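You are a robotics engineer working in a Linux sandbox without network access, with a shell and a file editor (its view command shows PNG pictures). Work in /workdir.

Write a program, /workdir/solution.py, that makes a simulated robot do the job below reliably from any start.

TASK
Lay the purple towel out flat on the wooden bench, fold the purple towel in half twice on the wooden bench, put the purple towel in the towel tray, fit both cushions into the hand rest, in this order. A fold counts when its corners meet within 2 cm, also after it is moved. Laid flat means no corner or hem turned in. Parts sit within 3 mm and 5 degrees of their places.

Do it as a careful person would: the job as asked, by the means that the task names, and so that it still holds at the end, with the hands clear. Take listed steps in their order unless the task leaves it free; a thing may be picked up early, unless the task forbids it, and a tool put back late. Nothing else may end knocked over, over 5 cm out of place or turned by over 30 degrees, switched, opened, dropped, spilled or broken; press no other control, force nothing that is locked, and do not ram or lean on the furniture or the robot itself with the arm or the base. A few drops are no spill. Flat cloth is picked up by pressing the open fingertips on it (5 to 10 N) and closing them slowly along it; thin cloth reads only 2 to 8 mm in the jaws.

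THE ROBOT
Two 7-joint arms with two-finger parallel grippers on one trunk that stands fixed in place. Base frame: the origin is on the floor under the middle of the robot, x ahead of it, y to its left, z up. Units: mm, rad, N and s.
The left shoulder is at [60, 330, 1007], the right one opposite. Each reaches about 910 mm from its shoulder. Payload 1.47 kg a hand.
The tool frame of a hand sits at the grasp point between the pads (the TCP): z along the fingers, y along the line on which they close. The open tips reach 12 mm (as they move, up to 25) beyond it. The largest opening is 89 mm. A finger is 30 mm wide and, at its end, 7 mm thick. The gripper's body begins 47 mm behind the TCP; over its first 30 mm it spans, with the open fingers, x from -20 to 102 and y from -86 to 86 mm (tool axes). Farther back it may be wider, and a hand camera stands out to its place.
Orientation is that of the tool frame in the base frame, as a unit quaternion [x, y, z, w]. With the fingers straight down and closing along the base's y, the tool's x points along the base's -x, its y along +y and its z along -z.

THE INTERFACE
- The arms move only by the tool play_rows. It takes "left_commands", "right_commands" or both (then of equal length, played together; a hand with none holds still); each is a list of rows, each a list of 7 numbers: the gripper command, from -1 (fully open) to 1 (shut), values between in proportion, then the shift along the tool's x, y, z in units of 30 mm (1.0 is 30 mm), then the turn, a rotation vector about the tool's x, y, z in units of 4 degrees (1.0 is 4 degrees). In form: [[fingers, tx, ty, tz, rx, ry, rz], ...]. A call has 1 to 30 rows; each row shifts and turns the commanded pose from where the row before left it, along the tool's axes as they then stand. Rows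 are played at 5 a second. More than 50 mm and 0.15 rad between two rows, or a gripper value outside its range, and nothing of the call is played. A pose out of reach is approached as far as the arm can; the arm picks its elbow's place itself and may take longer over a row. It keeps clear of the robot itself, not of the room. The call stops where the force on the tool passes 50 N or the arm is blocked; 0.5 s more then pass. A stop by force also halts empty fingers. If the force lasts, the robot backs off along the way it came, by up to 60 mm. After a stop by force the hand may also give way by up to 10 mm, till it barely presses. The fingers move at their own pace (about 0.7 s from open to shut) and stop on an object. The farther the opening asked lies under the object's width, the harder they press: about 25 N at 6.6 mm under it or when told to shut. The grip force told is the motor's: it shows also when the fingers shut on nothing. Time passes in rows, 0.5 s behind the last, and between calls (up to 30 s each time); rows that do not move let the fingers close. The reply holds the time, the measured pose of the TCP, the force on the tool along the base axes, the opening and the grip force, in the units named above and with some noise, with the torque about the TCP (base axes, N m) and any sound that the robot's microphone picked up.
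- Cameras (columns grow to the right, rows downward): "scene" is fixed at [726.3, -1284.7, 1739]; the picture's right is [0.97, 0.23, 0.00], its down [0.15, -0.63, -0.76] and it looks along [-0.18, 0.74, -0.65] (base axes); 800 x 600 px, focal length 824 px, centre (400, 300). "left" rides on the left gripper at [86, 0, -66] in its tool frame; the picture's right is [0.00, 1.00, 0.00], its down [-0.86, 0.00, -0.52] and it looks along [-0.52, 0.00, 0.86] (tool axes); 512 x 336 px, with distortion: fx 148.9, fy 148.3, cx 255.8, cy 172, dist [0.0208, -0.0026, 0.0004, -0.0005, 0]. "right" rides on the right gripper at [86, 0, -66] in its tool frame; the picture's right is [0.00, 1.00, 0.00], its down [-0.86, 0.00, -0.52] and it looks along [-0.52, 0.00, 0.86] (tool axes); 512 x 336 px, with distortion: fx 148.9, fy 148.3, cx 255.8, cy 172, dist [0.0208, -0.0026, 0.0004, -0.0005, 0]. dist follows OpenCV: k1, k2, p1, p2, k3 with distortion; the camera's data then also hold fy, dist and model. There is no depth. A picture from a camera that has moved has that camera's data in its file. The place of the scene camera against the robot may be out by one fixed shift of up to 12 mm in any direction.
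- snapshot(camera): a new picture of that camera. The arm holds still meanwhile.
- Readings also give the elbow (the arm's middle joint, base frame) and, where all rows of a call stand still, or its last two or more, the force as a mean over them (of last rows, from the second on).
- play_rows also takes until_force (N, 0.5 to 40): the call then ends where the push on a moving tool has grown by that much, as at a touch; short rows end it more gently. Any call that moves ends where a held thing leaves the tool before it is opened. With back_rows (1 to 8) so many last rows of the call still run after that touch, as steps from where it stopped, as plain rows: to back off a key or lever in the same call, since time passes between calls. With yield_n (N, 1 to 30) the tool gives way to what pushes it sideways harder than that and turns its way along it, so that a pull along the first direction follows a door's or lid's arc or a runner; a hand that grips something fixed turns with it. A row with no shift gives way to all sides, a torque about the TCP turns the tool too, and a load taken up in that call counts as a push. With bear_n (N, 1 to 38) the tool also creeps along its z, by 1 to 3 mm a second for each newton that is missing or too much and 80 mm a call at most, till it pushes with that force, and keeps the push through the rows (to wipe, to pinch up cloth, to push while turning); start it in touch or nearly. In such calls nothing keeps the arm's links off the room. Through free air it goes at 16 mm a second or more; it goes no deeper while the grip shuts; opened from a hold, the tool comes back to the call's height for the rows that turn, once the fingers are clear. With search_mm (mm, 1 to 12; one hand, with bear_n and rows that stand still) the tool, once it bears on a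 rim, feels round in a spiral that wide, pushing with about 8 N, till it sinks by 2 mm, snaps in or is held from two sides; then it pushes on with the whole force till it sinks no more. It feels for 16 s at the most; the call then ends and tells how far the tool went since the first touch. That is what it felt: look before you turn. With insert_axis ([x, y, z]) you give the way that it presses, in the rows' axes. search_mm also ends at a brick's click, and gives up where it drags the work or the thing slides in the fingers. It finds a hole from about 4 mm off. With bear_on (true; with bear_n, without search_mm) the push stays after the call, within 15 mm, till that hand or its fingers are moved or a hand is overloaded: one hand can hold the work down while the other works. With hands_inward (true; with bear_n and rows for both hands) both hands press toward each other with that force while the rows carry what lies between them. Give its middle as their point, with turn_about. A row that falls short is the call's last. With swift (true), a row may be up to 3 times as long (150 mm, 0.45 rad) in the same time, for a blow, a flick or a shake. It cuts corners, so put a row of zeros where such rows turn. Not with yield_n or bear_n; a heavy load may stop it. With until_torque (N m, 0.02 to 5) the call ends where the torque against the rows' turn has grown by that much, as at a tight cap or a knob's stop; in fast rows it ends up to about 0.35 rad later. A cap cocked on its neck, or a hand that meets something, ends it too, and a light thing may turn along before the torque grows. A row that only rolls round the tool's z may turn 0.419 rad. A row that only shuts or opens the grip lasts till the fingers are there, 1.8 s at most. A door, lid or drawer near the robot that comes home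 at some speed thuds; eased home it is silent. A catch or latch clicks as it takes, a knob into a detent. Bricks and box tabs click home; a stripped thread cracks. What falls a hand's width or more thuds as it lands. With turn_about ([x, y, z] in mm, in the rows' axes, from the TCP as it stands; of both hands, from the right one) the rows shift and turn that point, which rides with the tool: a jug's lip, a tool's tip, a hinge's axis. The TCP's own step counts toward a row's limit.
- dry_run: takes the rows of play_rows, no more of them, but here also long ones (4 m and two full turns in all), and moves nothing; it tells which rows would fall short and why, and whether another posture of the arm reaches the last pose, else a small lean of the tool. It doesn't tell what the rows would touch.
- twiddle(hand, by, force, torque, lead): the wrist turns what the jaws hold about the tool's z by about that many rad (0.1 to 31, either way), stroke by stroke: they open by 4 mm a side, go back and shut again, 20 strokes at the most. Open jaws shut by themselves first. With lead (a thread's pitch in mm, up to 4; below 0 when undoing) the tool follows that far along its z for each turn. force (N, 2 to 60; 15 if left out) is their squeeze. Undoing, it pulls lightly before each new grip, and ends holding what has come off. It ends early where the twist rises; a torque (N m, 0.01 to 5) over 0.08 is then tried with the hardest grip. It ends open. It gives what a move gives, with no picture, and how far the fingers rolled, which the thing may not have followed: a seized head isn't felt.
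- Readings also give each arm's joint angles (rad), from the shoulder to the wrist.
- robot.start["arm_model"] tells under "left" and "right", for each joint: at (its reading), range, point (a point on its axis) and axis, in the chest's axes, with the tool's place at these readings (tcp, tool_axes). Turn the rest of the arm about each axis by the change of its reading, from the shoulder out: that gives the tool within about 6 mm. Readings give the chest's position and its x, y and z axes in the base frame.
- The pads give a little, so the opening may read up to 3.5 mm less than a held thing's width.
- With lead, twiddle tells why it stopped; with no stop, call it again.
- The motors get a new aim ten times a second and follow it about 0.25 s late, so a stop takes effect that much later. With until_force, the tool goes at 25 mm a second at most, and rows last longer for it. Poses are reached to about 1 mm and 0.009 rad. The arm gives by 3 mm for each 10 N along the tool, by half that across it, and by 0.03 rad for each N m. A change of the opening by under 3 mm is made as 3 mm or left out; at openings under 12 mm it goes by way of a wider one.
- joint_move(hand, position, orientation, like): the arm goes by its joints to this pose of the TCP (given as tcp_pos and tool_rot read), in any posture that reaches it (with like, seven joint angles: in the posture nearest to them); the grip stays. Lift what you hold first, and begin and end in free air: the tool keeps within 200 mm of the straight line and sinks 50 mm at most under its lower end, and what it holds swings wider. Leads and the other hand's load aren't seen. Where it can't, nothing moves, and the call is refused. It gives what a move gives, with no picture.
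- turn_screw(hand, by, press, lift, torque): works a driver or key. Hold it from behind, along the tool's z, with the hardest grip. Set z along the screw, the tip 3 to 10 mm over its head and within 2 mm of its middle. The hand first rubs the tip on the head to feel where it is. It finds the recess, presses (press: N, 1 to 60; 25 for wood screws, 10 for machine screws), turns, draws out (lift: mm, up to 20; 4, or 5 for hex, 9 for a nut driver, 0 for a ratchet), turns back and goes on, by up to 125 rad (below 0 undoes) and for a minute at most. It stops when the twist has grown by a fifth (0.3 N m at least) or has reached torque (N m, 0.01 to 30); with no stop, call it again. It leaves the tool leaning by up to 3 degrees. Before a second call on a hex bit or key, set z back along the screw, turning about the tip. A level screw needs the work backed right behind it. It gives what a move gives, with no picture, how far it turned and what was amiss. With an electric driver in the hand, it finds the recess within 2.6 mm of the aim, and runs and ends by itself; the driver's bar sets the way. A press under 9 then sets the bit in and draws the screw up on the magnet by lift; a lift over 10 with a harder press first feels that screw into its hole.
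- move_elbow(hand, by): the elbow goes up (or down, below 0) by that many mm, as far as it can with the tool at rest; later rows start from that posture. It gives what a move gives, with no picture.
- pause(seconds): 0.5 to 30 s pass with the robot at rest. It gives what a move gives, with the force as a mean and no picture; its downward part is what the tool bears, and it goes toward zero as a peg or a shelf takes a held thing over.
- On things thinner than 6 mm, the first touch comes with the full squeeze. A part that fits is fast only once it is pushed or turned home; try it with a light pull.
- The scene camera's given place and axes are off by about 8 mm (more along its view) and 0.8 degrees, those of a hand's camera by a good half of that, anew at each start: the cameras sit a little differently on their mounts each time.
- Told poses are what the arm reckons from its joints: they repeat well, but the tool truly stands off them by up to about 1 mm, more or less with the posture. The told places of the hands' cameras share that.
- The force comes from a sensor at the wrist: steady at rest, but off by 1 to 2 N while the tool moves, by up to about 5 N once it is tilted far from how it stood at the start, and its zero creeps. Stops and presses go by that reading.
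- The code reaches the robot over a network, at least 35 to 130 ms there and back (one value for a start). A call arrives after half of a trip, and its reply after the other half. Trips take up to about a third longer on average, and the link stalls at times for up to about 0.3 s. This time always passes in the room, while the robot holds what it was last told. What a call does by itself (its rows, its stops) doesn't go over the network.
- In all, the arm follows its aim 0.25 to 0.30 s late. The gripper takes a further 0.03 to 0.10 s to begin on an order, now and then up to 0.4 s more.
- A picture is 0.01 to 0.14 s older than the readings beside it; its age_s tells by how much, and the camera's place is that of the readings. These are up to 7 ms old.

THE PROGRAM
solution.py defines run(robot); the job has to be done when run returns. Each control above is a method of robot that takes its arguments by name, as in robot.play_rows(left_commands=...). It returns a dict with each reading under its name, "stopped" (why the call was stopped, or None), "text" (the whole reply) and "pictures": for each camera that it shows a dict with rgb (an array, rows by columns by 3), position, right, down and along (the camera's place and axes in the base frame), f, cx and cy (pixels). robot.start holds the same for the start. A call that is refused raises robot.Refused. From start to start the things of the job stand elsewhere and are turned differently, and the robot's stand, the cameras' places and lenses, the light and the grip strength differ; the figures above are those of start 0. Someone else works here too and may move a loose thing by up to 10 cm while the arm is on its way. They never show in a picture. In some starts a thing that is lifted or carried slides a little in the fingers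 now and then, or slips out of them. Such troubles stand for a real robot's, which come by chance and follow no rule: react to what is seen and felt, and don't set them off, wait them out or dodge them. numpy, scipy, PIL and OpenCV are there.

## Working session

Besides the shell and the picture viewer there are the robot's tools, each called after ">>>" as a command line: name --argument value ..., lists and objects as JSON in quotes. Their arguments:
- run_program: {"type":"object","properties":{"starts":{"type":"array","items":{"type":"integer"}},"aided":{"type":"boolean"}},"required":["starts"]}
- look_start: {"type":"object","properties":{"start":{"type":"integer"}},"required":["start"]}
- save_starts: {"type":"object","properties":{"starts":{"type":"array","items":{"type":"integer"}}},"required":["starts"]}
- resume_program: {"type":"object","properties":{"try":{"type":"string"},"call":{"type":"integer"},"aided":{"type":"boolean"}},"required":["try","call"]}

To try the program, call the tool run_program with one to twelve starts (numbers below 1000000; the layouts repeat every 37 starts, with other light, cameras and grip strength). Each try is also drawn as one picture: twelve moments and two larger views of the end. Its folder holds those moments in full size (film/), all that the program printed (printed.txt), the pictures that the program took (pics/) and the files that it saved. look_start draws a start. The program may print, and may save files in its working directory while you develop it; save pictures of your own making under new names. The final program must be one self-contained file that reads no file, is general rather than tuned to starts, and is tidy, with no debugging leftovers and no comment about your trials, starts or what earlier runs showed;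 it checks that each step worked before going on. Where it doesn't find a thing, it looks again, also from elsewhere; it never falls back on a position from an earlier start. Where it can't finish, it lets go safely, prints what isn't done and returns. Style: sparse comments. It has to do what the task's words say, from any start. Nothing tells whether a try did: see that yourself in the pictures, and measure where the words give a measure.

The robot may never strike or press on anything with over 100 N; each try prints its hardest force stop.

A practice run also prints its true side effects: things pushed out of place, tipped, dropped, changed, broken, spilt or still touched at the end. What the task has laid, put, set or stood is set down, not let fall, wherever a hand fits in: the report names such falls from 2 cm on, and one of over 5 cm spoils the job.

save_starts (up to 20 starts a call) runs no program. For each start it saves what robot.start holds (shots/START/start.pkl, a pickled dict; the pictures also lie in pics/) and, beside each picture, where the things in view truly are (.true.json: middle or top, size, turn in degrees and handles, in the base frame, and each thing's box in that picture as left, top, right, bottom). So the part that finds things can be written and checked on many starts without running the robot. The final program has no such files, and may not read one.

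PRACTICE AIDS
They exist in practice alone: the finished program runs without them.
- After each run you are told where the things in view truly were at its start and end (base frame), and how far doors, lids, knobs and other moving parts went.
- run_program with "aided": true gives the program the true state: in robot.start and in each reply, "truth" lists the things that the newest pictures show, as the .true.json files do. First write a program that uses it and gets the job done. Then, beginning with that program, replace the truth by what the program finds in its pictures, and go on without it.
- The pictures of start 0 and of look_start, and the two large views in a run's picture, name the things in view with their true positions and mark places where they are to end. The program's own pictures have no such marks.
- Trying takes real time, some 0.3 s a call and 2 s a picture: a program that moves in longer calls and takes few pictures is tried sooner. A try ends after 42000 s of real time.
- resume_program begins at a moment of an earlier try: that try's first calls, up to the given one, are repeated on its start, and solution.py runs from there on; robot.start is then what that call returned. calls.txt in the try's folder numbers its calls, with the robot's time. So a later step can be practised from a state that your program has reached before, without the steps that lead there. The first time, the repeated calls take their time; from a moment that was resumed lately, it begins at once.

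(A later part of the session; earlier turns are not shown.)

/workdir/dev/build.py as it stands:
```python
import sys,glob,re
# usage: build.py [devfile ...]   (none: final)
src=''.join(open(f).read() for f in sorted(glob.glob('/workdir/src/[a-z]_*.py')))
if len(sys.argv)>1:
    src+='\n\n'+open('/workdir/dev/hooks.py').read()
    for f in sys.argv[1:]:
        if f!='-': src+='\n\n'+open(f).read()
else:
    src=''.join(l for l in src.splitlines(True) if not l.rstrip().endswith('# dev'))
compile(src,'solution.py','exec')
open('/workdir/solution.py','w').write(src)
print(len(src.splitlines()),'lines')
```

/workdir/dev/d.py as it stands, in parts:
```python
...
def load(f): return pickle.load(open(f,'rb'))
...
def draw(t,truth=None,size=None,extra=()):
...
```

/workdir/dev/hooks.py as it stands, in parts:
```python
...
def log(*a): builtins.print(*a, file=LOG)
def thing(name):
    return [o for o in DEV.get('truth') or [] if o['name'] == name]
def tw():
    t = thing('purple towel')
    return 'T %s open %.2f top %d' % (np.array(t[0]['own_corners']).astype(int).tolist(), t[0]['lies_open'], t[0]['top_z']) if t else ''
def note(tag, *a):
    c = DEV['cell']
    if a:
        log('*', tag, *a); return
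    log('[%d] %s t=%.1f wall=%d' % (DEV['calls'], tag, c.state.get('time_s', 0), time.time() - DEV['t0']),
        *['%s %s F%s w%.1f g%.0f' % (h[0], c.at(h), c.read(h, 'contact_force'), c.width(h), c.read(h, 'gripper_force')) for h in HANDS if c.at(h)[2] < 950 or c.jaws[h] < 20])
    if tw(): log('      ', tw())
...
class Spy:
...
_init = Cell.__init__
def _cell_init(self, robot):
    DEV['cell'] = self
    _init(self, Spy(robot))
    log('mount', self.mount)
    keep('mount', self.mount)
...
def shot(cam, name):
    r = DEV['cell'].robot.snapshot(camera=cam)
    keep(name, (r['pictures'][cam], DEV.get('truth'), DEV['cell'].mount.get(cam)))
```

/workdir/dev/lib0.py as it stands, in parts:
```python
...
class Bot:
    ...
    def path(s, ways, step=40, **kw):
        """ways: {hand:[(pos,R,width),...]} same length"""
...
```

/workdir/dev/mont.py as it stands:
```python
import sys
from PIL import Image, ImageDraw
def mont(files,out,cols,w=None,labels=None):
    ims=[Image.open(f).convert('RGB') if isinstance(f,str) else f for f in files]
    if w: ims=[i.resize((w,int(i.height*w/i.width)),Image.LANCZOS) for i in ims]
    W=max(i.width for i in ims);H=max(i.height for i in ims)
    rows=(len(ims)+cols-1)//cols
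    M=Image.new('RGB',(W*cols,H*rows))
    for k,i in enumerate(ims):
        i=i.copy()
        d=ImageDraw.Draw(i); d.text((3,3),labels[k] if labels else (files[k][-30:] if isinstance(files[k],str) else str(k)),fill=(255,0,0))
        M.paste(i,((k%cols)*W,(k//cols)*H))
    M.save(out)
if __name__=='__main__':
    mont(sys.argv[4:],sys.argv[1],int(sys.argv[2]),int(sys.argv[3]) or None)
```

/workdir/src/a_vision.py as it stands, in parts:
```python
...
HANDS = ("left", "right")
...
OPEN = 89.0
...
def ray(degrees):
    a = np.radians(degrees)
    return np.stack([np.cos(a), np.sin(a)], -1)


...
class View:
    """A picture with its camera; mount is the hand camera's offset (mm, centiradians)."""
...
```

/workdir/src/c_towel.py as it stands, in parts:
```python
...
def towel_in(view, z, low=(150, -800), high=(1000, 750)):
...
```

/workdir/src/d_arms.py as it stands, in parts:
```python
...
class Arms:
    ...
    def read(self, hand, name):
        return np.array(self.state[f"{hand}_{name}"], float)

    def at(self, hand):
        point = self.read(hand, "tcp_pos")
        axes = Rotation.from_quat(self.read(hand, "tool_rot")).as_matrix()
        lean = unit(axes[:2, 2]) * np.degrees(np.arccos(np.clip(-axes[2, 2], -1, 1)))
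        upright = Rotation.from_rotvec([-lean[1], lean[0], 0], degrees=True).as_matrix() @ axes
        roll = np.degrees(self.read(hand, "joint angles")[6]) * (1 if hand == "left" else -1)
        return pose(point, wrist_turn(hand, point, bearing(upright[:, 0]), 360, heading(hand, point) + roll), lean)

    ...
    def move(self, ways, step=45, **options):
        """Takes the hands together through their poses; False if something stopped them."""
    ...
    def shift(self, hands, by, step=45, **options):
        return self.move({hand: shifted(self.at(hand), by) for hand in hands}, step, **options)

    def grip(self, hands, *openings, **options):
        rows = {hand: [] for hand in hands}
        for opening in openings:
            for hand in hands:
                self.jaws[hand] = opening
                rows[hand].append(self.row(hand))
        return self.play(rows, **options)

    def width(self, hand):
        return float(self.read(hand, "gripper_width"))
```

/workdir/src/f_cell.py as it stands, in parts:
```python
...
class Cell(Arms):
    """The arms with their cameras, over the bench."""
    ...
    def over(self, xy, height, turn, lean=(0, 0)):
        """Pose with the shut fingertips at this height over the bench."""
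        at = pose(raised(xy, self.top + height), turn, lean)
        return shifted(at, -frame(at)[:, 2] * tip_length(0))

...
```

```bash
cd /workdir && cat > dev/views.py <<'EOF'
exec(open('/workdir/dev/d.py').read())
# usage: views.py cols width rundir...
ims=[];labs=[]
for d in sys.argv[3:]:
    for f in (sorted(glob.glob(d+'/v[0-9][0-9].pkl')) if not d.endswith('.pkl') else [d]):
        p,t,m=load(f); v=View(p,m); tw=towel_in(v,745)
        if tw is None: continue
        im=draw(tw,t); c=Image.new('RGB',(520,460)); c.paste(im,((520-im.width)//2,(460-im.height)//2))
        ims.append(c); labs.append(f[5:-4]+' %s'%tw.middle.astype(int))
mont(ims,'/workdir/view/a.png',int(sys.argv[1]),int(sys.argv[2]),labs)
EOF
python3 dev/views.py 5 390 runs/008_start*; cut -c1-250 runs/008_start0/log.txt
```

```text
mount {'left': array([-1.1, -3.3, 10.5,  0.3,  0.3,  0.4]), 'right': array([ 0.9, -1.7, -0.3,  0.2, -0.2, -1.4])}
[2] look v01 area 0.26 [([417, 210], 0.0), ([420, 159], 0.0), ([428, 116], 0.0), ([426, 108], 0.0), ([461, 38], 0.05), ([517, 38], 0.0), ([577, 53], 0.38), ([609, 108], 0.03), ([513, 245], 0.0), ([456, 257], 0.13)]
       T [[407, 194, 743], [494, 86, 743], [607, 109, 743], [438, 219, 755]] open 0.26 top 807
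* drag left [573.   65.7] [ 568.5 -138.4] -70.54235159297383 -6.346800276348233
[4] press t=12.6 wall=55 l [572.9  65.6 770.4 -70.4   0.    0.3] F[0.1 0.  0. ] w40.5 g0
       T [[407, 194, 743], [494, 86, 743], [607, 109, 743], [438, 219, 755]] open 0.26 top 807
[5] shut t=15.4 wall=91 l [572.9  64.8 764.7 -70.7   0.2   0. ] F[-2.2  0.3  7.8] w3.6 g25
       T [[407, 194, 743], [494, 86, 743], [609, 110, 743], [438, 219, 755]] open 0.25 top 805
[6] dragged t=18.2 wall=125 l [ 569.4 -137.3  768.6  -76.9    0.2    0. ] F[-0.3  0.6  0.1] w3.2 g25
       T [[431, 187, 759], [499, 52, 743], [614, -111, 743], [655, 162, 743]] open 0.41 top 795
[8] released t=20.6 wall=146 l [ 569.3 -137.3  838.2  -76.9   -0.2    0.3] F[-0.3 -0.4 -0.2] w39.3 g0
       T [[431, 188, 759], [499, 53, 743], [624, -103, 743], [655, 162, 743]] open 0.42 top 794
[10] look v02 area 0.42 [([431, 149], 0.0), ([439, 69], 0.0), ([563, -142], 0.12), ([627, -103], 0.57), ([657, 162], 0.95), ([430, 195], 0.0)]
       T [[431, 188, 759], [499, 53, 743], [624, -103, 743], [655, 162, 743]] open 0.42 top 794
* spread {'left': (array([646. , 156.1]), np.float64(31.670542909884716)), 'right': (array([ 565.8, -129.5]), np.float64(-101.86237402499404))} {'left': np.float64(45.0), 'right': np.float64(-45.0)} False
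[12] press t=30.4 wall=186 l [646.9 156.2 770.5  31.8   0.3   0.1] F[ 0.1 -0.7 -0.1] w39.3 g0 r [ 564.9 -129.2  770.5 -101.7   -0.1   -0.1] F[-0.1  0.1  0.4] w40.5 g0
       T [[431, 187, 758], [499, 53, 743], [627, -102, 743], [655, 162, 743]] open 0.42 top 794
[13] shut t=37.4 wall=276 l [648.2 154.9 767.5  31.7   0.5  -0.1] F[-0.8 -0.5  7. ] w2.4 g6 r [ 566.  -127.3  768.3 -101.6    0.4    0.5] F[-0.6  1.8  6.8] w3.6 g25
       T [[431, 182, 761], [499, 48, 743], [619, -112, 743], [659, 162, 744]] open 0.39 top 793
   TXT[14] ['stopped in row 3 (left hand): the held thing left the tool; the commanded pose is now the measured one']
[14] lifted t=38.6 wall=292 l [581.1 164.1 829.5  33.4   0.2   0.2] F[0.2 0.1 0.1] w0.0 g0 r [ 516.4 -120.7  830.1  -93.2   -0.    -0.2] F[0.4 0.2 0.2] w3.2 g25
       T [[436, 186, 767], [497, 48, 743], [565, -142, 767], [675, 111, 743]] open 0.40 top 826
[17] taut t=54.9 wall=446 l [ 339.9  244.5 1081.5   41.4    0.2    0.3] F[ 0.3 -0.1 -0.3] w0.0 g0 r [ 339.7 -144.3 1082.   -62.4    0.    -0. ] F[ 0.4 -0.1 -0.3] w3.2 g25
       T [[411, -58, 743], [279, -157, 804], [368, -184, 1009], [369, -81, 808]] open 0.15 top 1077
[18] laid t=59.5 wall=490 l [671.5 239.7 769.3  44.9  -0.2  -0.1] F[0.6 0.1 0.4] w0.0 g0 r [ 670.6 -141.2  770.1  -44.7    0.    -0.3] F[-1.   0.1  2.5] w3.2 g25
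       T [[419, -33, 743], [415, -167, 751], [638, -196, 743], [434, -69, 746]] open 0.35 top 777
[20] released t=62.0 wall=510 l [670.4 239.6 839.2  44.9   0.    0. ] F[ 0.9  0.3 -0.1] w40.0 g0 r [ 670.3 -141.4  840.4  -44.7    0.1   -0.1] F[0.  0.2 0.2] w40.0 g0
       T [[419, -33, 743], [414, -167, 751], [615, -212, 743], [433, -69, 744]] open 0.36 top 777
[24] look v03 area 0.36 [([431, -235], 0.97), ([614, -214], 0.64), ([682, -136], 0.38), ([492, -51], 0.0), ([421, -32], 0.0), ([337, -32], 0.0)]
       T [[419, -33, 743], [414, -167, 751], [615, -212, 743], [433, -69, 744]] open 0.36 top 777
* drag left [ 436.4 -223.3] [540. 245.] 69.34193507211413 -165.680648812688
[26] press t=74.2 wall=556 l [ 436.5 -223.   770.9   69.3    0.3   -0.1] F[-0.3  0.   0.8] w40.0 g0
       T [[419, -33, 743], [416, -167, 752], [615, -212, 743], [433, -69, 744]] open 0.36 top 777
[27] shut t=81.4 wall=628 l [ 438.9 -224.9  769.    69.4    0.4    0. ] F[ 0.9 -0.1  7. ] w7.7 g13
       T [[418, -34, 743], [421, -180, 743], [614, -212, 743], [432, -69, 746]] open 0.35 top 774
[28] dragged t=87.2 wall=694 l [542.7 243.8 773.9 -96.9   0.3  -1. ] F[-1.4 -4.2 14.9] w4.1 g25
       T [[413, 93, 743], [526, 206, 746], [542, -6, 743], [483, 186, 743]] open 0.32 top 794
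[30] released t=90.8 wall=730 l [540.4 245.1 836.1 -96.6  -0.2   0. ] F[-0.1 -0.4  0.5] w40.0 g0
       T [[413, 93, 743], [524, 208, 751], [538, -12, 743], [483, 187, 743]] open 0.35 top 791
[32] look v04 area 0.35 [([393, 83], 0.76), ([507, 101], 0.04), ([538, -12], 0.78), ([641, 1], 0.16), ([590, 259], 0.0)]
       T [[413, 93, 743], [524, 208, 751], [538, -12, 743], [483, 187, 743]] open 0.35 top 791
* drag right [545.1  -1.1] [ 540. -145.] 57.53209102964463 36.06096397435476
[34] press t=100.0 wall=762 r [546.5  -1.  770.9  57.4  -0.2   0.1] F[-0.3 -0.3  0.5] w40.0 g0
       T [[413, 93, 743], [524, 208, 751], [538, -12, 743], [483, 187, 743]] open 0.35 top 791
[35] shut t=107.0 wall=825 r [548.6  -0.3 768.2  57.2   0.5   0.3] F[-0.5 -0.3  6.9] w3.6 g25
       T [[413, 93, 743], [524, 208, 752], [539, -16, 745], [483, 187, 743]] open 0.34 top 791
[36] dragged t=109.4 wall=854 r [ 538.9 -146.3  768.8   93.4   -0.2   -0.1] F[-0.5  0.1  4.5] w3.6 g25
       T [[392, 104, 743], [515, 101, 775], [540, -165, 747], [505, 137, 743]] open 0.35 top 793
[38] released t=111.7 wall=870 r [ 537.5 -146.3  837.9   93.9   -0.3   -0. ] F[ 0.  -0.5  0.3] w39.6 g0
       T [[392, 104, 743], [516, 101, 774], [531, -155, 743], [505, 137, 743]] open 0.37 top 793
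[40] look v05 area 0.36 [([441, 56], 0.0), ([530, -157], 0.71), ([610, -94], 0.15), ([594, 123], 0.24), ([366, 112], 0.39)]
       T [[392, 104, 743], [516, 101, 774], [531, -155, 743], [505, 137, 743]] open 0.37 top 793
* drag right [ 533.8 -145.1] [ 540. -145.] 76.31565982272876 22.92590996138358
[42] press t=120.5 wall=892 r [ 535.9 -146.1  773.1   76.2    0.3    0.1] F[-0.2  0.1  0.4] w39.6 g0
       T [[392, 104, 743], [516, 101, 774], [531, -155, 743], [505, 137, 743]] open 0.37 top 793
[43] shut t=122.9 wall=906 r [ 536.5 -145.6  768.    76.2    0.3    0.1] F[-1.3 -0.7  7.3] w0.0 g20
       T [[392, 104, 743], [516, 101, 774], [534, -156, 741], [505, 137, 743]] open 0.37 top 793
[45] released t=126.2 wall=924 r [ 534.7 -145.9  834.5   76.2    0.4   -0.1] F[-0.1 -0.4  0. ] w40.0 g0
       T [[392, 104, 743], [516, 101, 774], [533, -155, 743], [505, 137, 743]] open 0.37 top 793
Traceback (most recent call last):
  File "solution.py", line 653, in run
    log('FLAT', cloth.flatten())
                ~~~~~~~~~~~~~^^
  File "solution.py", line 592, in flatten
    raise Unfinished("the towel does not lie flat")
<run_path>.Unfinished: the towel does not lie flat

[45] end t=126.2 wall=924 r [ 534.7 -145.9  834.5   76.2    0.4   -0.1] F[-0.1 -0.4  0. ] w40.0 g0
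       T [[392, 104, 743], [516, 101, 774], [533, -155, 743], [505, 137, 743]] open 0.37 top 793
```

View /workdir/view/a.png

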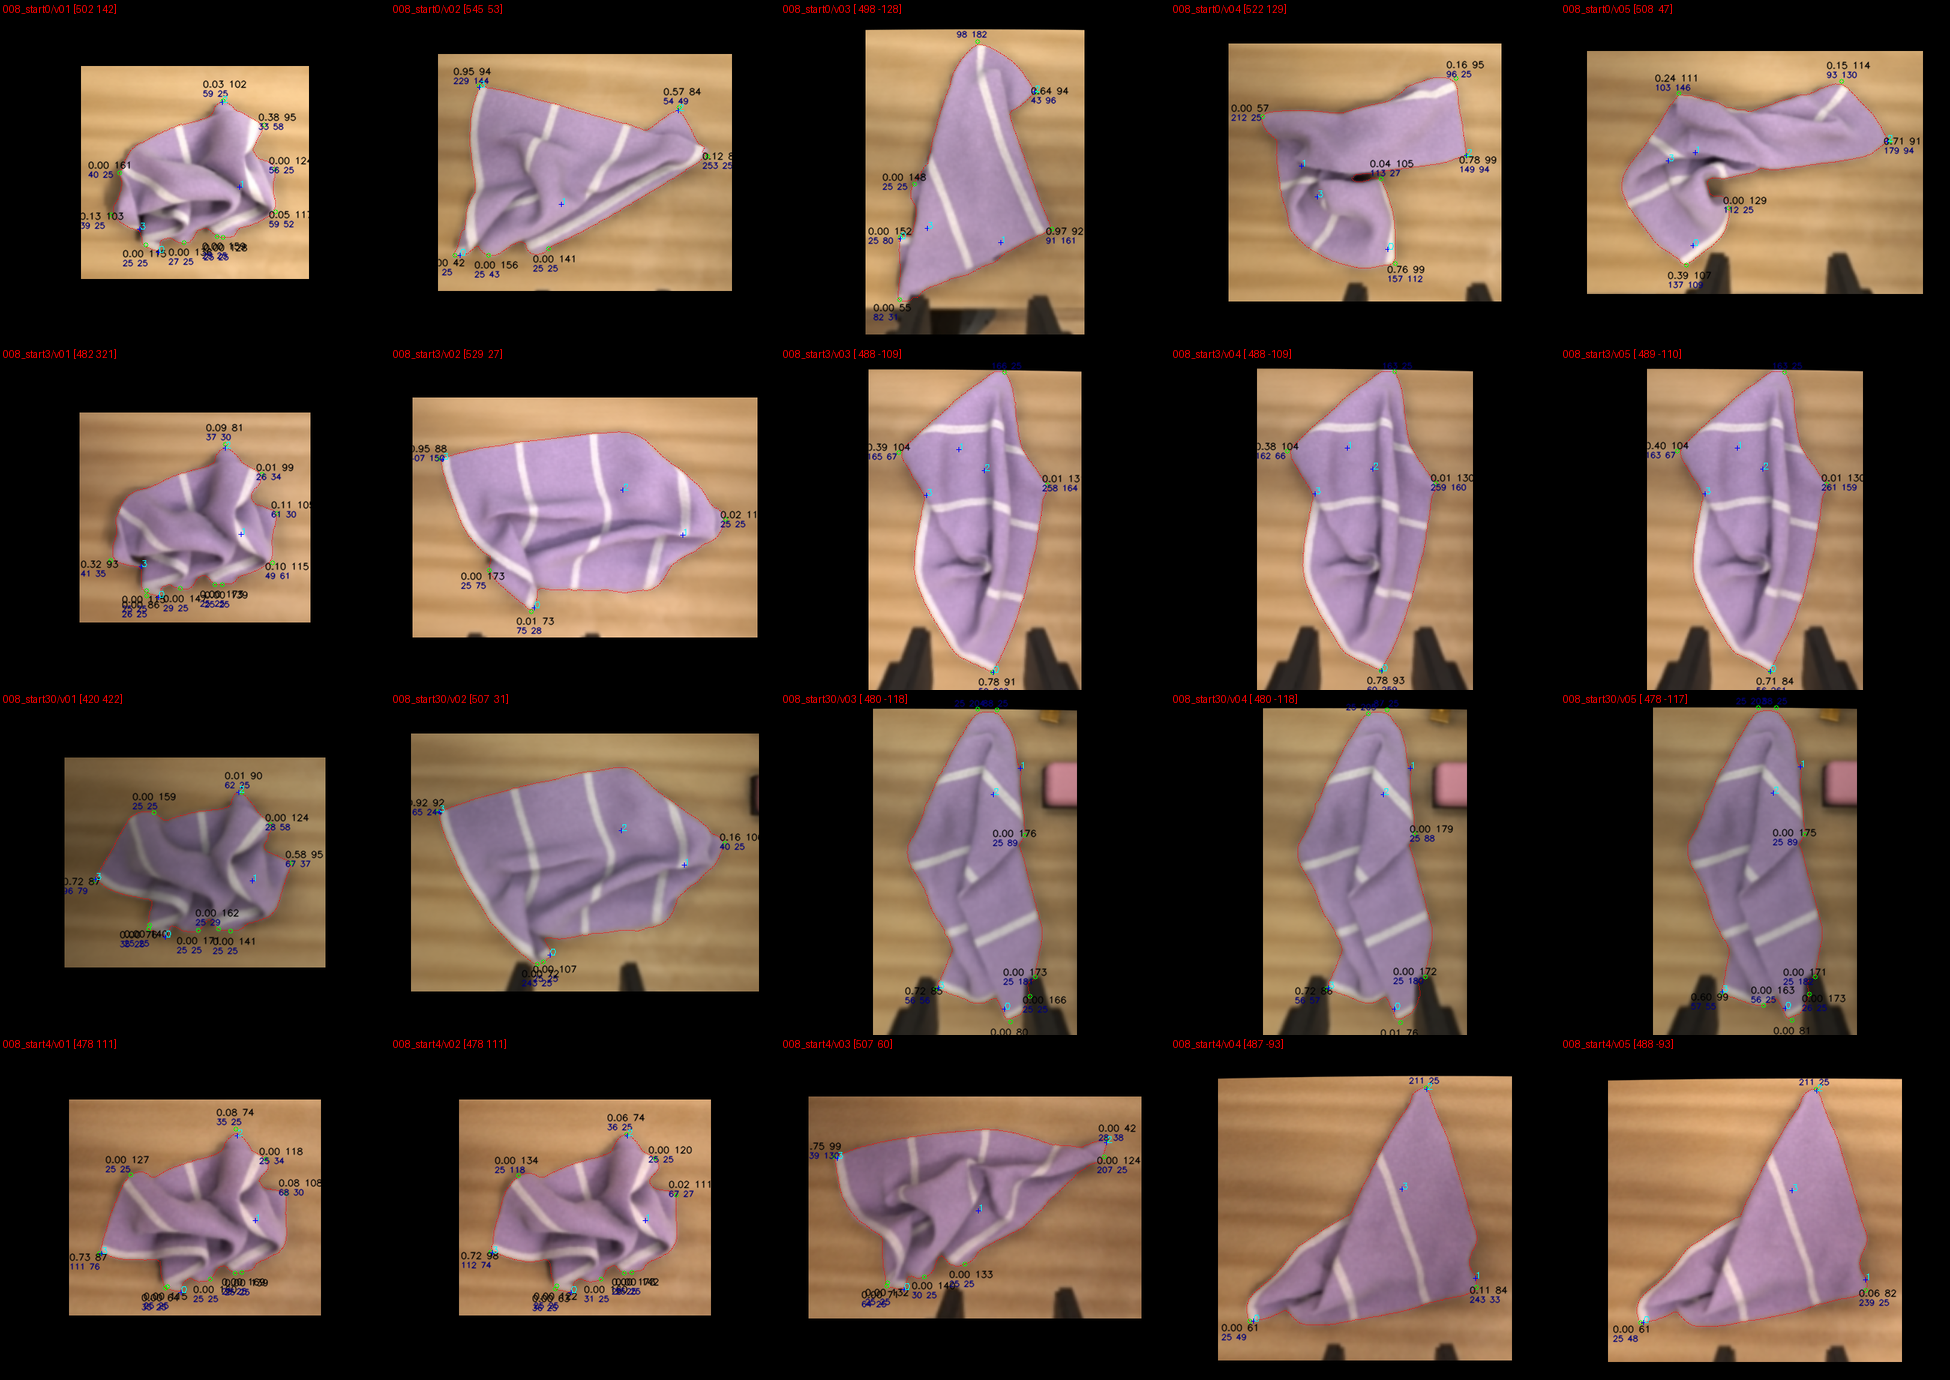

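```bash
cd /workdir && for s in 3 4 30; do echo == $s; grep -A1 -E "press|shut|TXT|^\* " runs/008_start$s/log.txt | grep -v "^--" | cut -c1-230 | sed 's/np.float64//g; s/array//g'; done | head -120
```

```text
== 3
* drag left [495.  225.4] [ 540. -145.] -64.50598057342972 -18.46481419578501
[6] press t=13.8 wall=59 l [495.  225.5 773.  -64.3   0.1   0.1] F[-0.4  0.2  2.1] w39.6 g0
       T [[389, 372, 743], [473, 263, 742], [589, 284, 744], [430, 395, 749]] open 0.25 top 807
[7] shut t=16.6 wall=106 l [497.1 225.5 771.8 -64.2   0.2   0.1] F[1.3 0.9 6.9] w4.4 g21
       T [[389, 372, 743], [466, 259, 743], [587, 272, 743], [430, 395, 749]] open 0.24 top 808
* spread {'left': (([595.7, 202.3]), (60.403587496684565)), 'right': (([ 519.3, -155. ]), (-82.59273104194513))} {'left': (45.0), 'right': (-45.000000000000014)} False
[14] press t=32.2 wall=223 l [595.3 201.6 771.7  60.3  -0.3   0.1] F[0.3 0.2 0.2] w39.6 g0 r [ 519.8 -156.6  769.8  -82.8   -0.1   -0.3] F[-0.3  0.   1.3] w40.0 g0
       T [[403, 87, 745], [500, -111, 743], [560, -31, 743], [601, 209, 743]] open 0.54 top 785
[15] shut t=39.2 wall=315 l [597.  201.2 767.9  60.3   0.1  -0.1] F[0.2 0.7 7. ] w3.2 g3 r [ 520.8 -155.4  769.4  -82.5    0.5    0. ] F[-0.6  0.5  7.6] w7.7 g8
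       T [[407, 82, 751], [503, -112, 742], [564, -33, 743], [603, 212, 743]] open 0.52 top 784
* drag left [ 673.3 -143.5] [568.5 238.4] -21.228361188138834 98.33251134596424
   TXT[25] ['left hand out of reach, approached as far as the arm can: row 7 (row 7: the arm is stretched; short by 26.0 mm and 0.035 rad)']
[26] press t=61.2 wall=481 l [ 614.7 -134.9  881.9  -16.1    3.7   -0.1] F[0.  0.6 0.5] w40.0 g0
       T [[285, -133, 743], [582, -87, 748], [554, -121, 743], [521, -44, 743]] open 0.45 top 784
[27] shut t=63.0 wall=486 l [ 615.3 -135.   876.7  -16.1    3.7   -0.1] F[0.2 0.2 0.4] w0.0 g17
       T [[285, -133, 743], [582, -87, 748], [554, -121, 743], [521, -44, 743]] open 0.45 top 784
   TXT[29] ['left hand out of reach, approached as far as the arm can: row 2 (row 2: the arm is stretched; short by 21.0 mm and 0.0 rad)']
[29] released t=66.0 wall=494 l [ 613.9 -133.6  903.3  -16.1    3.8   -0.2] F[0.5 0.2 0.3] w40.0 g0
* drag left [ 297.5 -128. ] [540. 245.] 19.273270570698408 -117.50014994712762
[35] press t=75.2 wall=520 l [ 297.6 -128.6  772.2   19.6    0.    -0.1] F[0.1 0.4 0.4] w40.0 g0
       T [[285, -133, 743], [582, -87, 748], [554, -121, 743], [521, -44, 743]] open 0.45 top 784
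[36] shut t=86.2 wall=608 l [ 298.8 -129.9  767.9   19.6    0.3   -0.3] F[0.3 0.4 6.7] w2.4 g9
       T [[286, -135, 742], [582, -87, 748], [554, -121, 743], [520, -44, 743]] open 0.44 top 784
   TXT[37] ['stopped in row 4 (left hand): the held thing left the tool; the commanded pose is now the measured one']
[37] dragged t=87.6 wall=618 l [324.4 -84.9 806.   -7.5  -0.2   0.4] F[0.3 0.2 0.5] w0.0 g0
* drag left [ 671.6 -144.8] [568.5 238.4] -25.013242073905587 102.16806453777042
   TXT[44] ['left hand out of reach, approached as far as the arm can: row 7 (row 7: the arm is stretched; short by 27.0 mm and 0.052 rad)']
[45] press t=99.2 wall=648 l [ 613.5 -136.9  881.1  -19.1    3.6   -0. ] F[0.1 0.5 0.4] w40.0 g0
       T [[284, -131, 743], [582, -87, 748], [554, -121, 743], [521, -44, 743]] open 0.45 top 783
[46] shut t=101.0 wall=653 l [ 613.5 -136.8  876.1  -19.1    3.6   -0. ] F[0.2 0.1 0.6] w0.0 g17
       T [[284, -131, 743], [582, -87, 748], [554, -121, 743], [521, -44, 743]] open 0.45 top 783
   TXT[48] ['left hand out of reach, approached as far as the arm can: row 2 (row 2: the arm is stretched; short by 24.0 mm and 0.0 rad)']
[48] released t=104.0 wall=661 l [ 612.3 -135.9  899.1  -19.1    3.7   -0.2] F[0.  0.7 0.3] w40.0 g0
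== 4
* drag left [436.4 233.7] [ 568.5 -138.4] -59.25473153403044 169.00716461094538
[6] press t=13.4 wall=48 l [436.2 233.9 771.2 -59.   -0.1   0.2] F[-0.1  0.1 -0.1] w40.4 g0
       T [[378, 136, 743], [474, 37, 743], [587, 61, 743], [430, 242, 743]] open 0.29 top 806
[7] shut t=20.2 wall=129 l [437.7 233.3 767.8 -59.2   0.5   0.1] F[ 0.1 -0.1  5.7] w0.0 g23
       T [[378, 136, 743], [474, 37, 743], [587, 61, 743], [431, 245, 741]] open 0.28 top 806
* drag left [576.3  61.9] [ 568.5 -138.4] 2.257030420244817 -72.51537569585143
[15] press t=33.0 wall=198 l [576.8  61.4 771.5   2.2   0.   -0.1] F[-0.1  0.  -0.1] w40.0 g0
       T [[378, 136, 743], [474, 37, 743], [587, 62, 743], [431, 241, 743]] open 0.29 top 806
[16] shut t=36.1 wall=228 l [578.2  59.9 767.1   1.9   0.5  -0.2] F[ 0.1 -1.3  6.8] w4.4 g28
       T [[378, 136, 743], [474, 37, 743], [591, 59, 744], [432, 241, 743]] open 0.29 top 805
* spread {'left': (([549. , 207.9]), (59.91987932321226)), 'right': (([ 561.8, -129.4]), (-120.63850426830342))} {'left': (45.0), 'right': (-45.0)} False
[23] press t=53.4 wall=323 l [547.9 208.3 771.8  60.3   0.    0. ] F[ 0.   0.2 -0.1] w40.0 g0 r [ 562.8 -129.9  773.9 -120.7    0.1    0.1] F[-0.8 -0.4  3. ] w40.4 g1
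       T [[378, 126, 743], [483, 27, 743], [572, -143, 756], [553, 215, 743]] open 0.39 top 802
[24] shut t=60.8 wall=417 l [549.9 207.8 767.6  60.    0.3   0. ] F[-0.4  0.2  7.9] w2.4 g4 r [ 564.5 -129.6  772.8 -120.5    0.6    0.2] F[-0.1 -0.4  7.2] w4.8 g7
       T [[378, 126, 743], [484, 23, 743], [562, -132, 753], [556, 218, 743]] open 0.37 top 802
   TXT[25] ['stopped in row 3 (left hand): the held thing left the tool; the commanded pose is now the measured one']
[25] lifted t=62.0 wall=432 l [500.  209.8 834.9  57.9  -0.    0.3] F[-0.2  0.1 -0.2] w0.0 g23 r [ 510.8 -126.1  839.  -108.6    0.3   -0.1] F[-0.4  0.3 -0.2] w3.6 g4
* drag left [ 673.7 -146.3] [568.5 238.4] -6.564621587910395 82.93028565757987
   TXT[35] ['left hand out of reach, approached as far as the arm can: row 7 (row 7: the arm is stretched; short by 27.0 mm and 0.035 rad)']
[36] press t=92.5 wall=606 l [ 613.8 -134.   880.8   -5.     3.7    0.2] F[-0.2  0.1  0.1] w40.0 g0
       T [[376, 82, 751], [433, -214, 743], [685, -149, 743], [552, -116, 743]] open 0.44 top 792
[37] shut t=94.2 wall=611 l [ 614.6 -134.8  875.4   -5.2    3.6    0.2] F[-0.3  0.1 -0.1] w0.0 g23
       T [[376, 82, 751], [433, -214, 743], [685, -149, 743], [552, -116, 743]] open 0.44 top 792
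   TXT[39] ['left hand out of reach, approached as far as the arm can: row 2 (row 2: the arm is stretched; short by 24.0 mm and 0.0 rad)']
[39] released t=96.3 wall=617 l [ 613.3 -132.8  898.5   -5.     3.6    0.2] F[-0.3  0.2 -0.2] w40.0 g0
* drag left [ 674.  -146.4] [568.5 238.4] -6.677243059074883 83.09605148657431
   TXT[44] ['left hand out of reach, approached as far as the arm can: row 7 (row 7: the arm is stretched; short by 26.0 mm and 0.017 rad)']
[45] press t=105.1 wall=641 l [ 615.5 -133.5  881.1   -4.8    3.6   -0. ] F[0.  0.1 0. ] w40.0 g0
       T [[376, 82, 751], [433, -214, 743], [685, -149, 743], [552, -116, 743]] open 0.44 top 792
[46] shut t=106.8 wall=645 l [ 615.5 -133.5  876.6   -4.8    3.6   -0. ] F[-0.3 -0.1  0.3] w0.0 g23
       T [[376, 82, 751], [433, -214, 743], [685, -149, 743], [552, -116, 743]] open 0.44 top 792
   TXT[48] ['left hand out of reach, approached as far as the arm can: row 2 (row 2: the arm is stretched; short by 12.0 mm and 0.0 rad)']
[48] released t=109.0 wall=651 l [ 614.4 -132.3  911.6   -4.9    4.    -0.4] F[-0.1  0.1  0.2] w40.0 g0
== 30
* drag left [422.2 310.4] [ 540. -145.] -66.99324692810485 -11.09843183615817
[6] press t=14.3 wall=60 l [422.9 310.5 772.7 -67.    0.1  -0.1] F[-0.2  0.1  1.6] w40.3 g0
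       T [[328, 466, 743], [403, 351, 742], [522, 369, 743], [406, 560, 744]] open 0.29 top 804
[7] shut t=21.3 wall=167 l [424.8 310.3 771.6 -67.    0.    0.3] F[-0.1  0.   8.1] w6.7 g11
       T [[328, 466, 743], [397, 348, 743], [516, 342, 748], [405, 560, 744]] open 0.29 top 804
* spread {'left': (([560.8, 206.5]), (63.37696997273554)), 'right': (([ 522.3, -152.5]), (-78.26539265225753))} {'left': (45.0), 'right': (-45.0)} False
[16] press t=39.5 wall=278 l [561.4 207.4 771.9  63.3  -0.1  -0.1] F[ 0.1 -0.1  0. ] w39.7 g0 r [ 521.8 -151.   772.4  -78.     0.3   -0.1] F[ 0.1 -0.2  0.2] w39.7 g0
       T [[376, 68, 744], [496, -111, 743], [542, -27, 743], [567, 216, 743]] open 0.56 top 779
[17] shut t=47.1 wall=373 l [563.  207.3 768.3  63.6   0.2  -0.3] F[-0.6  0.5  7.6] w1.3 g24 r [ 523.5 -150.8  770.2  -78.4    0.1    0.3] F[ 0.2 -0.1  6.8] w7.7 g8
       T [[373, 72, 752], [502, -111, 743], [546, -27, 743], [568, 219, 744]] open 0.55 top 779
   TXT[18] ['stopped in row 11 (left hand): the held thing left the tool; the commanded pose is now the measured one']
[18] lifted t=50.0 wall=413 l [ 339.   214.6 1074.7   50.6   -0.1    0.3] F[-0.2  0.1 -0.1] w0.0 g19 r [ 339.4 -115.2 1075.3  -55.    -0.2   -0.3] F[ 0.1  0.  -0.3] w6.1 g4
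* drag left [ 681.3 -135. ] [568.5 238.4] -21.46649581058827 97.5850313164218
   TXT[27] ['left hand out of reach, approached as far as the arm can: row 7 (row 7: the arm is stretched; short by 28.0 mm and 0.035 rad)']
[28] press t=69.3 wall=536 l [ 619.1 -131.5  881.8  -16.1    3.5   -0.3] F[0.  0.  0.2] w40.0 g0
       T [[294, -150, 763], [615, -171, 743], [580, -135, 743], [322, -62, 743]] open 0.41 top 777
[29] shut t=71.2 wall=540 l [ 619.2 -130.7  873.8  -16.1    3.5   -0.3] F[-0.1  0.2  0. ] w0.0 g19
       T [[294, -150, 763], [615, -171, 743], [580, -135, 743], [322, -62, 743]] open 0.41 top 777
   TXT[31] ['left hand out of reach, approached as far as the arm can: row 2 (row 2: the arm is stretched; short by 22.0 mm and 0.0 rad)']
[31] released t=73.6 wall=546 l [ 618.4 -130.1  898.1  -16.1    3.5   -0.3] F[0.2 0.  0. ] w40.0 g0
* drag left [326.3 -70.8] [540. 245.] -66.73791196136685 -32.59786880525172
[37] press t=83.7 wall=574 l [327.4 -70.4 772.2 -66.9  -0.1   0.1] F[-0.2  0.   0.4] w40.0 g0
       T [[294, -150, 763], [615, -171, 743], [580, -135, 743], [322, -62, 743]] open 0.41 top 777
[38] shut t=94.7 wall=655 l [327.6 -72.  768.5 -66.9   0.4  -0.2] F[-0.6  0.5  6.9] w0.0 g2
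       T [[294, -149, 761], [615, -171, 743], [580, -135, 743], [324, -61, 741]] open 0.41 top 777
* drag left [ 681.5 -134.7] [568.5 238.4] -20.3054094253971 96.1604143339768
   TXT[45] ['left hand out of reach, approached as far as the arm can: row 7 (row 7: the arm is stretched; short by 29.0 mm and 0.035 rad)']
[46] press t=107.8 wall=701 l [ 617.7 -130.8  881.8  -15.3    3.6    0.1] F[-0.2  0.1  0.1] w40.0 g0
       T [[293, -151, 761], [615, -171, 743], [580, -135, 743], [315, -67, 743]] open 0.41 top 777
[47] shut t=109.7 wall=706 l [ 617.6 -131.2  876.5  -15.4    3.5    0.2] F[-0.1 -0.2  0. ] w0.0 g19
       T [[293, -151, 761], [615, -171, 743], [580, -135, 743], [315, -67, 743]] open 0.41 top 777
   TXT[49] ['left hand out of reach, approached as far as the arm can: row 2 (row 2: the arm is stretched; short by 24.0 mm and 0.0 rad)']
[49] released t=112.1 wall=712 l [ 616.6 -130.1  899.   -15.4    3.7   -0. ] F[ 0.1  0.  -0.1] w40.0 g0
```

```bash
cd /workdir && python3 - <<'EOF'
s=open('dev/hooks.py').read()
s=s.replace("""    _init(self, Spy(robot))
""","""    global calibrate
    resumed = not ('pictures' in robot.start and 'left' in (robot.start['pictures'] or {}) and robot.start.get('time_s', 1) == 0)
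    if resumed:
        import glob, os
        st = os.path.basename(os.getcwd())
        log('cwd', os.getcwd())
        robot.start['pictures'] = {h: h for h in HANDS}
        mounts = MOUNTS(robot)
        calibrate = lambda h: (mounts[h], 1.0)
    _init(self, Spy(robot))
    if resumed:
        self.jaws = {h: (self.width(h) if self.width(h) > 12 else 0) for h in HANDS}
        self.jaws = {h: (OPEN if w > 86 else w) for h, w in self.jaws.items()}
""")
s+='''
def MOUNTS(robot):
    import glob
    bench = [o for o in robot.start['truth'] if 'tray' in o['name'] and 'centre' in o]
    return RESUME_MOUNT(robot)
def corners(): return np.array(thing('purple towel')[0]['own_corners'])
'''
open('dev/hooks.py','w').write(s)
EOF
cat > dev/e2.py <<'EOF'
def RESUME_MOUNT(robot): return {h: np.zeros(6) for h in HANDS}
def trial(cell, name, xy, turn, w, f, steps, split=False, lift=60):
    h='left'
    log('=====', name, xy, turn, w, f, steps)
    cell.jaws[h]=w
    a=cell.at(h); a[2]=max(a[2],800); g=cell.over(xy,35,turn)
    cell.move({h:[a,np.r_[g[:2],a[2],g[3:]],cell.over(xy,10,turn)]})
    cell.grip([h], w,w,w, bear_n=f); note('press')
    if split:
        for s in steps: cell.grip([h], s, bear_n=f); note('step %d'%s)
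    else:
        cell.grip([h], *steps, bear_n=f); note('shut')
    cell.shift([h],[0,0,lift],20); note('lift'); shot(h,name)
    cell.shift([h],[0,0,-lift+3],30)
    cell.grip([h],w); cell.shift([h],[0,0,35],20); note('rel')
def run(robot):
    cell = Cell(robot)
    c=corners(); first = c[3][0]>585
    out=60 if first else 63
    def P(s,t=0): return corners()[3][:2]-ray(out)*s+ray(out+90)*t
    if first:
        trial(cell,'a',P(25),out,44,7,[30,15,0,0],True)
        trial(cell,'b',P(25),out,44,7,[0])
        trial(cell,'c',P(30),out,60,9,[0])
    else:
        trial(cell,'a',P(22),out-90,50,7,[0])
        trial(cell,'b',P(40),out-90,40,7,[0])
        trial(cell,'c',P(20),out,44,4,[0])
EOF
python3 dev/build.py dev/e2.py; sed -n 8,16p runs/008_start3/calls.txt; sed -n 10,16p runs/008_start30/calls.txt
```

```text
694 lines
8 20.2 s play_rows
9 21.4 s play_rows
10 22.6 s play_rows
11 26.4 s play_rows
12 26.5 s snapshot
13 30.6 s play_rows
14 32.2 s play_rows
15 39.2 s play_rows
16 42.5 s play_rows
10 27.9 s play_rows
11 31.6 s play_rows
12 31.7 s snapshot
13 33.5 s play_rows
14 33.6 s snapshot
15 37.8 s play_rows
16 39.5 s play_rows
```

>>> resume_program --try "008_start3" --call 11 --aided true

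```text
start 3: the program ran to its end; ended at 72 s after 27 calls; force stops 0; side effects: none; picture: runs/009_start3/film.png
truly, at the start (base frame, mm): purple towel middle [473.0, 315.0, 763.0], its own corners [[389.0, 372.0, 743.0], [473.0, 262.0, 743.0], [588.0, 283.0, 743.0], [430.0, 395.0, 749.0]], 25% lying open; wooden bench top [630.0, -45.0, 740.0], turned 90.0 degrees; mani tray top [404.0, -390.0, 744.0], turned -93.0 degrees; hand rest middle [698.0, -374.0, 769.0], turned -96.0 degrees; cushion middle [597.0, -315.0, 756.0], turned -84.0 degrees; cushion middle [589.0, -460.0, 756.0], turned -90.0 degrees; towel tray middle [404.0, -390.0, 751.0], turned -93.0 degrees
truly, at the end (base frame, mm): purple towel middle [525.0, 25.0, 752.0], its own corners [[403.0, 97.0, 762.0], [501.0, -111.0, 743.0], [560.0, -26.0, 743.0], [615.0, 221.0, 743.0]], 59% lying open; wooden bench top [630.0, -45.0, 740.0], turned 90.0 degrees; mani tray top [404.0, -390.0, 744.0], turned -93.0 degrees; hand rest middle [698.0, -374.0, 769.0], turned -96.0 degrees; cushion middle [597.0, -315.0, 756.0], turned -84.0 degrees; cushion middle [589.0, -460.0, 756.0], turned -90.0 degrees; towel tray middle [404.0, -390.0, 751.0], turned -93.0 degrees
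```

>>> resume_program --try "008_start30" --call 11 --aided true

```text
start 30: the program ran to its end; ended at 67 s after 24 calls; force stops 0; side effects: none; picture: runs/010_start30/film.png
truly, at the start (base frame, mm): purple towel middle [411.0, 406.0, 762.0], its own corners [[328.0, 467.0, 743.0], [403.0, 351.0, 743.0], [521.0, 369.0, 745.0], [405.0, 560.0, 744.0]], 29% lying open; wooden bench top [630.0, 5.0, 740.0], turned 90.0 degrees; mani tray top [398.0, -371.0, 744.0], turned -93.0 degrees; hand rest middle [704.0, -290.0, 769.0], turned 78.0 degrees; cushion middle [588.0, -241.0, 756.0], turned -91.0 degrees; cushion middle [588.0, -423.0, 756.0], turned -89.0 degrees; towel tray middle [398.0, -371.0, 751.0], turned -93.0 degrees
truly, at the end (base frame, mm): purple towel middle [511.0, 37.0, 750.0], its own corners [[366.0, 104.0, 743.0], [499.0, -109.0, 743.0], [559.0, -7.0, 743.0], [583.0, 244.0, 743.0]], 67% lying open; wooden bench top [630.0, 5.0, 740.0], turned 90.0 degrees; mani tray top [398.0, -371.0, 744.0], turned -93.0 degrees; hand rest middle [704.0, -290.0, 769.0], turned 78.0 degrees; cushion middle [588.0, -241.0, 756.0], turned -91.0 degrees; cushion middle [588.0, -423.0, 756.0], turned -89.0 degrees; towel tray middle [398.0, -371.0, 751.0], turned -93.0 degrees
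```

```bash
cd /workdir; ls -lt --time-style=full-iso runs | head -4; for d in $(ls -d runs/* | tail -2); do echo $d; cut -c1-200 $d/log.txt; done
```

```text
total 96
drwxr-xr-x 4 agent agent 4096 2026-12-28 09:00:10.503766415 +0000 010_start30
drwxr-xr-x 4 agent agent 4096 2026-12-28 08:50:17.563793043 +0000 009_start3
drwxr-xr-x 4 agent agent 4096 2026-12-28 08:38:29.331824849 +0000 008_start0
runs/009_start3
cwd /workdir/runs/009_start3
mount {'left': array([0., 0., 0., 0., 0., 0.]), 'right': array([0., 0., 0., 0., 0., 0.])}
===== a [588.5 187.3] 60 44 7 [30, 15, 0, 0]
[2] press t=31.8 wall=199 l [588.3 186.8 767.6  60.    0.1  -0.2] F[-0.6  0.5  3.5] w43.5 g0
       T [[403, 87, 745], [500, -111, 743], [560, -31, 743], [601, 209, 743]] open 0.54 top 785
[3] step 30 t=33.0 wall=207 l [589.5 186.4 768.4  60.    0.2  -0.1] F[ 0.4 -0.3  6.3] w29.2 g0
       T [[403, 86, 746], [500, -111, 743], [560, -30, 743], [606, 209, 743]] open 0.53 top 784
[4] step 15 t=34.2 wall=215 l [589.8 186.6 768.7  60.1   0.2  -0. ] F[ 0.7 -0.4  6.6] w14.8 g1
       T [[405, 83, 750], [500, -111, 743], [560, -29, 743], [606, 212, 743]] open 0.52 top 784
[5] step 0 t=39.8 wall=257 l [589.6 186.9 768.4  60.3   0.4  -0.3] F[0.3 0.8 7.2] w5.3 g2
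       T [[406, 82, 751], [500, -111, 743], [561, -28, 743], [606, 213, 743]] open 0.52 top 783
[6] step 0 t=40.6 wall=264 l [589.6 186.9 768.4  60.3   0.4  -0.3] F[0.2 0.8 7.2] w5.3 g2
       T [[406, 82, 751], [500, -111, 743], [561, -28, 743], [606, 213, 743]] open 0.52 top 783
[7] lift t=41.8 wall=270 l [588.4 187.  824.7  60.3  -0.1   0.2] F[-0.2  0.3 -0.3] w0.0 g18
       T [[405, 83, 749], [500, -111, 743], [561, -28, 743], [603, 216, 743]] open 0.55 top 784
[11] rel t=45.2 wall=289 l [588.3 186.5 803.   60.1  -0.1   0.1] F[0.  0.5 0.2] w43.5 g0
       T [[405, 83, 749], [500, -111, 743], [561, -28, 743], [604, 210, 743]] open 0.55 top 784
===== b [591.5 188.3] 60 44 7 [0]
[13] press t=47.6 wall=300 l [591.7 188.3 767.4  59.7   0.1  -0.4] F[-1.  1.  4.] w44.0 g0
       T [[405, 83, 749], [500, -111, 743], [561, -28, 743], [604, 210, 743]] open 0.55 top 784
[14] shut t=53.2 wall=348 l [594.  188.3 768.1  59.7   0.2  -0.4] F[-0.1  0.4  7.1] w4.1 g5
       T [[408, 82, 754], [500, -111, 743], [561, -28, 743], [609, 215, 744]] open 0.54 top 781
[15] lift t=54.4 wall=356 l [591.3 188.  823.7  59.6   0.2   0.1] F[ 0.1  0.2 -0.1] w3.2 g5
       T [[407, 82, 753], [500, -111, 743], [561, -28, 743], [610, 209, 791]] open 0.54 top 799
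[19] rel t=57.7 wall=383 l [591.4 187.9 801.1  59.7   0.1  -0.1] F[0.  0.6 0.2] w43.5 g0
       T [[406, 82, 751], [500, -111, 743], [561, -28, 743], [605, 211, 743]] open 0.56 top 784
===== c [590. 185.] 60 60 9 [0]
[21] press t=60.3 wall=394 l [590.4 184.7 765.3  60.3   0.2  -0.1] F[0.  0.5 2.4] w60.0 g0
       T [[406, 82, 751], [500, -111, 743], [561, -28, 743], [606, 211, 743]] open 0.56 top 784
[22] shut t=66.0 wall=454 l [592.7 184.4 768.3  60.2   0.2  -0.1] F[0.4 0.8 8.9] w6.0 g8
       T [[408, 88, 765], [501, -111, 743], [561, -27, 743], [607, 208, 763]] open 0.53 top 782
[23] lift t=67.7 wall=471 l [590.5 184.4 822.2  60.2  -0.2  -0.3] F[0.4 0.2 0.2] w4.8 g21
       T [[403, 103, 765], [501, -111, 743], [560, -26, 743], [605, 208, 817]] open 0.55 top 817
[27] rel t=71.8 wall=512 l [590.  185.1 800.3  60.1  -0.1   0.2] F[0.2 0.3 0.2] w60.4 g0
       T [[403, 97, 762], [501, -111, 743], [560, -26, 743], [615, 221, 743]] open 0.59 top 778
runs/010_start30
cwd /workdir/runs/010_start30
mount {'left': array([0., 0., 0., 0., 0., 0.]), 'right': array([0., 0., 0., 0., 0., 0.])}
===== a [557.  196.4] -27 50 7 [0]
[2] press t=36.2 wall=231 l [557.2 195.8 766.8 -27.2  -0.1  -0.1] F[-0.7  0.1  2.6] w49.9 g0
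       T [[376, 68, 744], [496, -111, 743], [542, -27, 743], [567, 215, 744]] open 0.55 top 782
[3] shut t=37.8 wall=247 l [558.  193.7 768.2 -27.3   0.2  -0.3] F[-0.3 -1.3  6. ] w4.8 g22
       T [[372, 73, 750], [497, -111, 743], [549, -22, 743], [558, 196, 743]] open 0.60 top 777
[4] lift t=39.1 wall=259 l [557.  195.8 823.4 -27.2  -0.1   0. ] F[-0.2 -0.1 -0.1] w4.8 g22
       T [[370, 89, 743], [498, -110, 743], [553, -15, 743], [557, 198, 798]] open 0.62 top 815
[8] rel t=42.5 wall=294 l [556.6 195.4 801.7 -27.1   0.1  -0.1] F[-0.2  0.1  0.1] w49.6 g0
       T [[369, 84, 743], [498, -110, 743], [553, -15, 743], [574, 229, 743]] open 0.64 top 775
===== b [555.8 193.4] -27 40 7 [0]
[10] press t=45.1 wall=311 l [556.6 193.2 768.7 -27.1   0.1  -0.2] F[-0.4  0.   3.9] w39.7 g0
       T [[369, 84, 743], [498, -110, 743], [553, -15, 743], [575, 231, 743]] open 0.64 top 775
[11] shut t=46.7 wall=332 l [558.3 191.9 769.  -27.    0.1   0.1] F[-1.1  0.4  7.6] w5.1 g24
       T [[369, 85, 743], [498, -110, 743], [553, -15, 743], [570, 215, 743]] open 0.63 top 775
[12] lift t=48.0 wall=349 l [556.5 193.3 824.9 -27.1  -0.2   0.2] F[-0.1 -0.2 -0.3] w5.1 g24
       T [[369, 91, 743], [499, -109, 743], [559, -8, 743], [563, 205, 778]] open 0.63 top 814
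[16] rel t=51.3 wall=390 l [556.3 193.1 802.3 -27.1  -0.3   0.2] F[-0.3  0.1  0.3] w40.0 g0
       T [[369, 87, 743], [499, -109, 743], [559, -8, 743], [579, 238, 747]] open 0.66 top 775
===== c [569.9 220.2] 63 44 4 [0]
[18] press t=56.2 wall=412 l [570.1 220.1 769.8  62.8   0.1  -0.2] F[-0.3  0.   0.2] w44.0 g0
       T [[369, 87, 743], [499, -109, 743], [559, -8, 743], [579, 238, 745]] open 0.66 top 775
[19] shut t=61.8 wall=486 l [571.  220.  769.4  62.9  -0.   -0.4] F[-0.3  0.2  3.8] w4.5 g4
       T [[368, 109, 743], [499, -109, 743], [559, -7, 743], [583, 243, 743]] open 0.64 top 776
[20] lift t=63.1 wall=501 l [569.6 220.6 826.9  62.9  -0.1  -0.5] F[-0.2 -0.1 -0.2] w4.0 g3
       T [[367, 108, 743], [499, -109, 743], [559, -7, 743], [584, 238, 793]] open 0.64 top 803
[24] rel t=67.0 wall=540 l [570.1 219.9 805.1  62.8   0.   -0.3] F[-0.1  0.   0. ] w44.0 g0
       T [[366, 104, 743], [499, -109, 743], [559, -7, 743], [583, 244, 743]] open 0.67 top 775
```

```bash
cd /workdir && python3 - <<'EOF'
exec(open('dev/d.py').read())
ims=[];labs=[]
for d in ('009_start3','010_start30'):
    for n in 'abc':
        p,t,m=load(f'runs/{d}/{n}.pkl')
        ims.append(Image.fromarray(p['rgb'][120:336,130:382]).resize((630,540),Image.BICUBIC)); labs.append(d+n)
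mont(ims,'view/a.png',3,None,labs)
EOF
```

```text
(no output)
```

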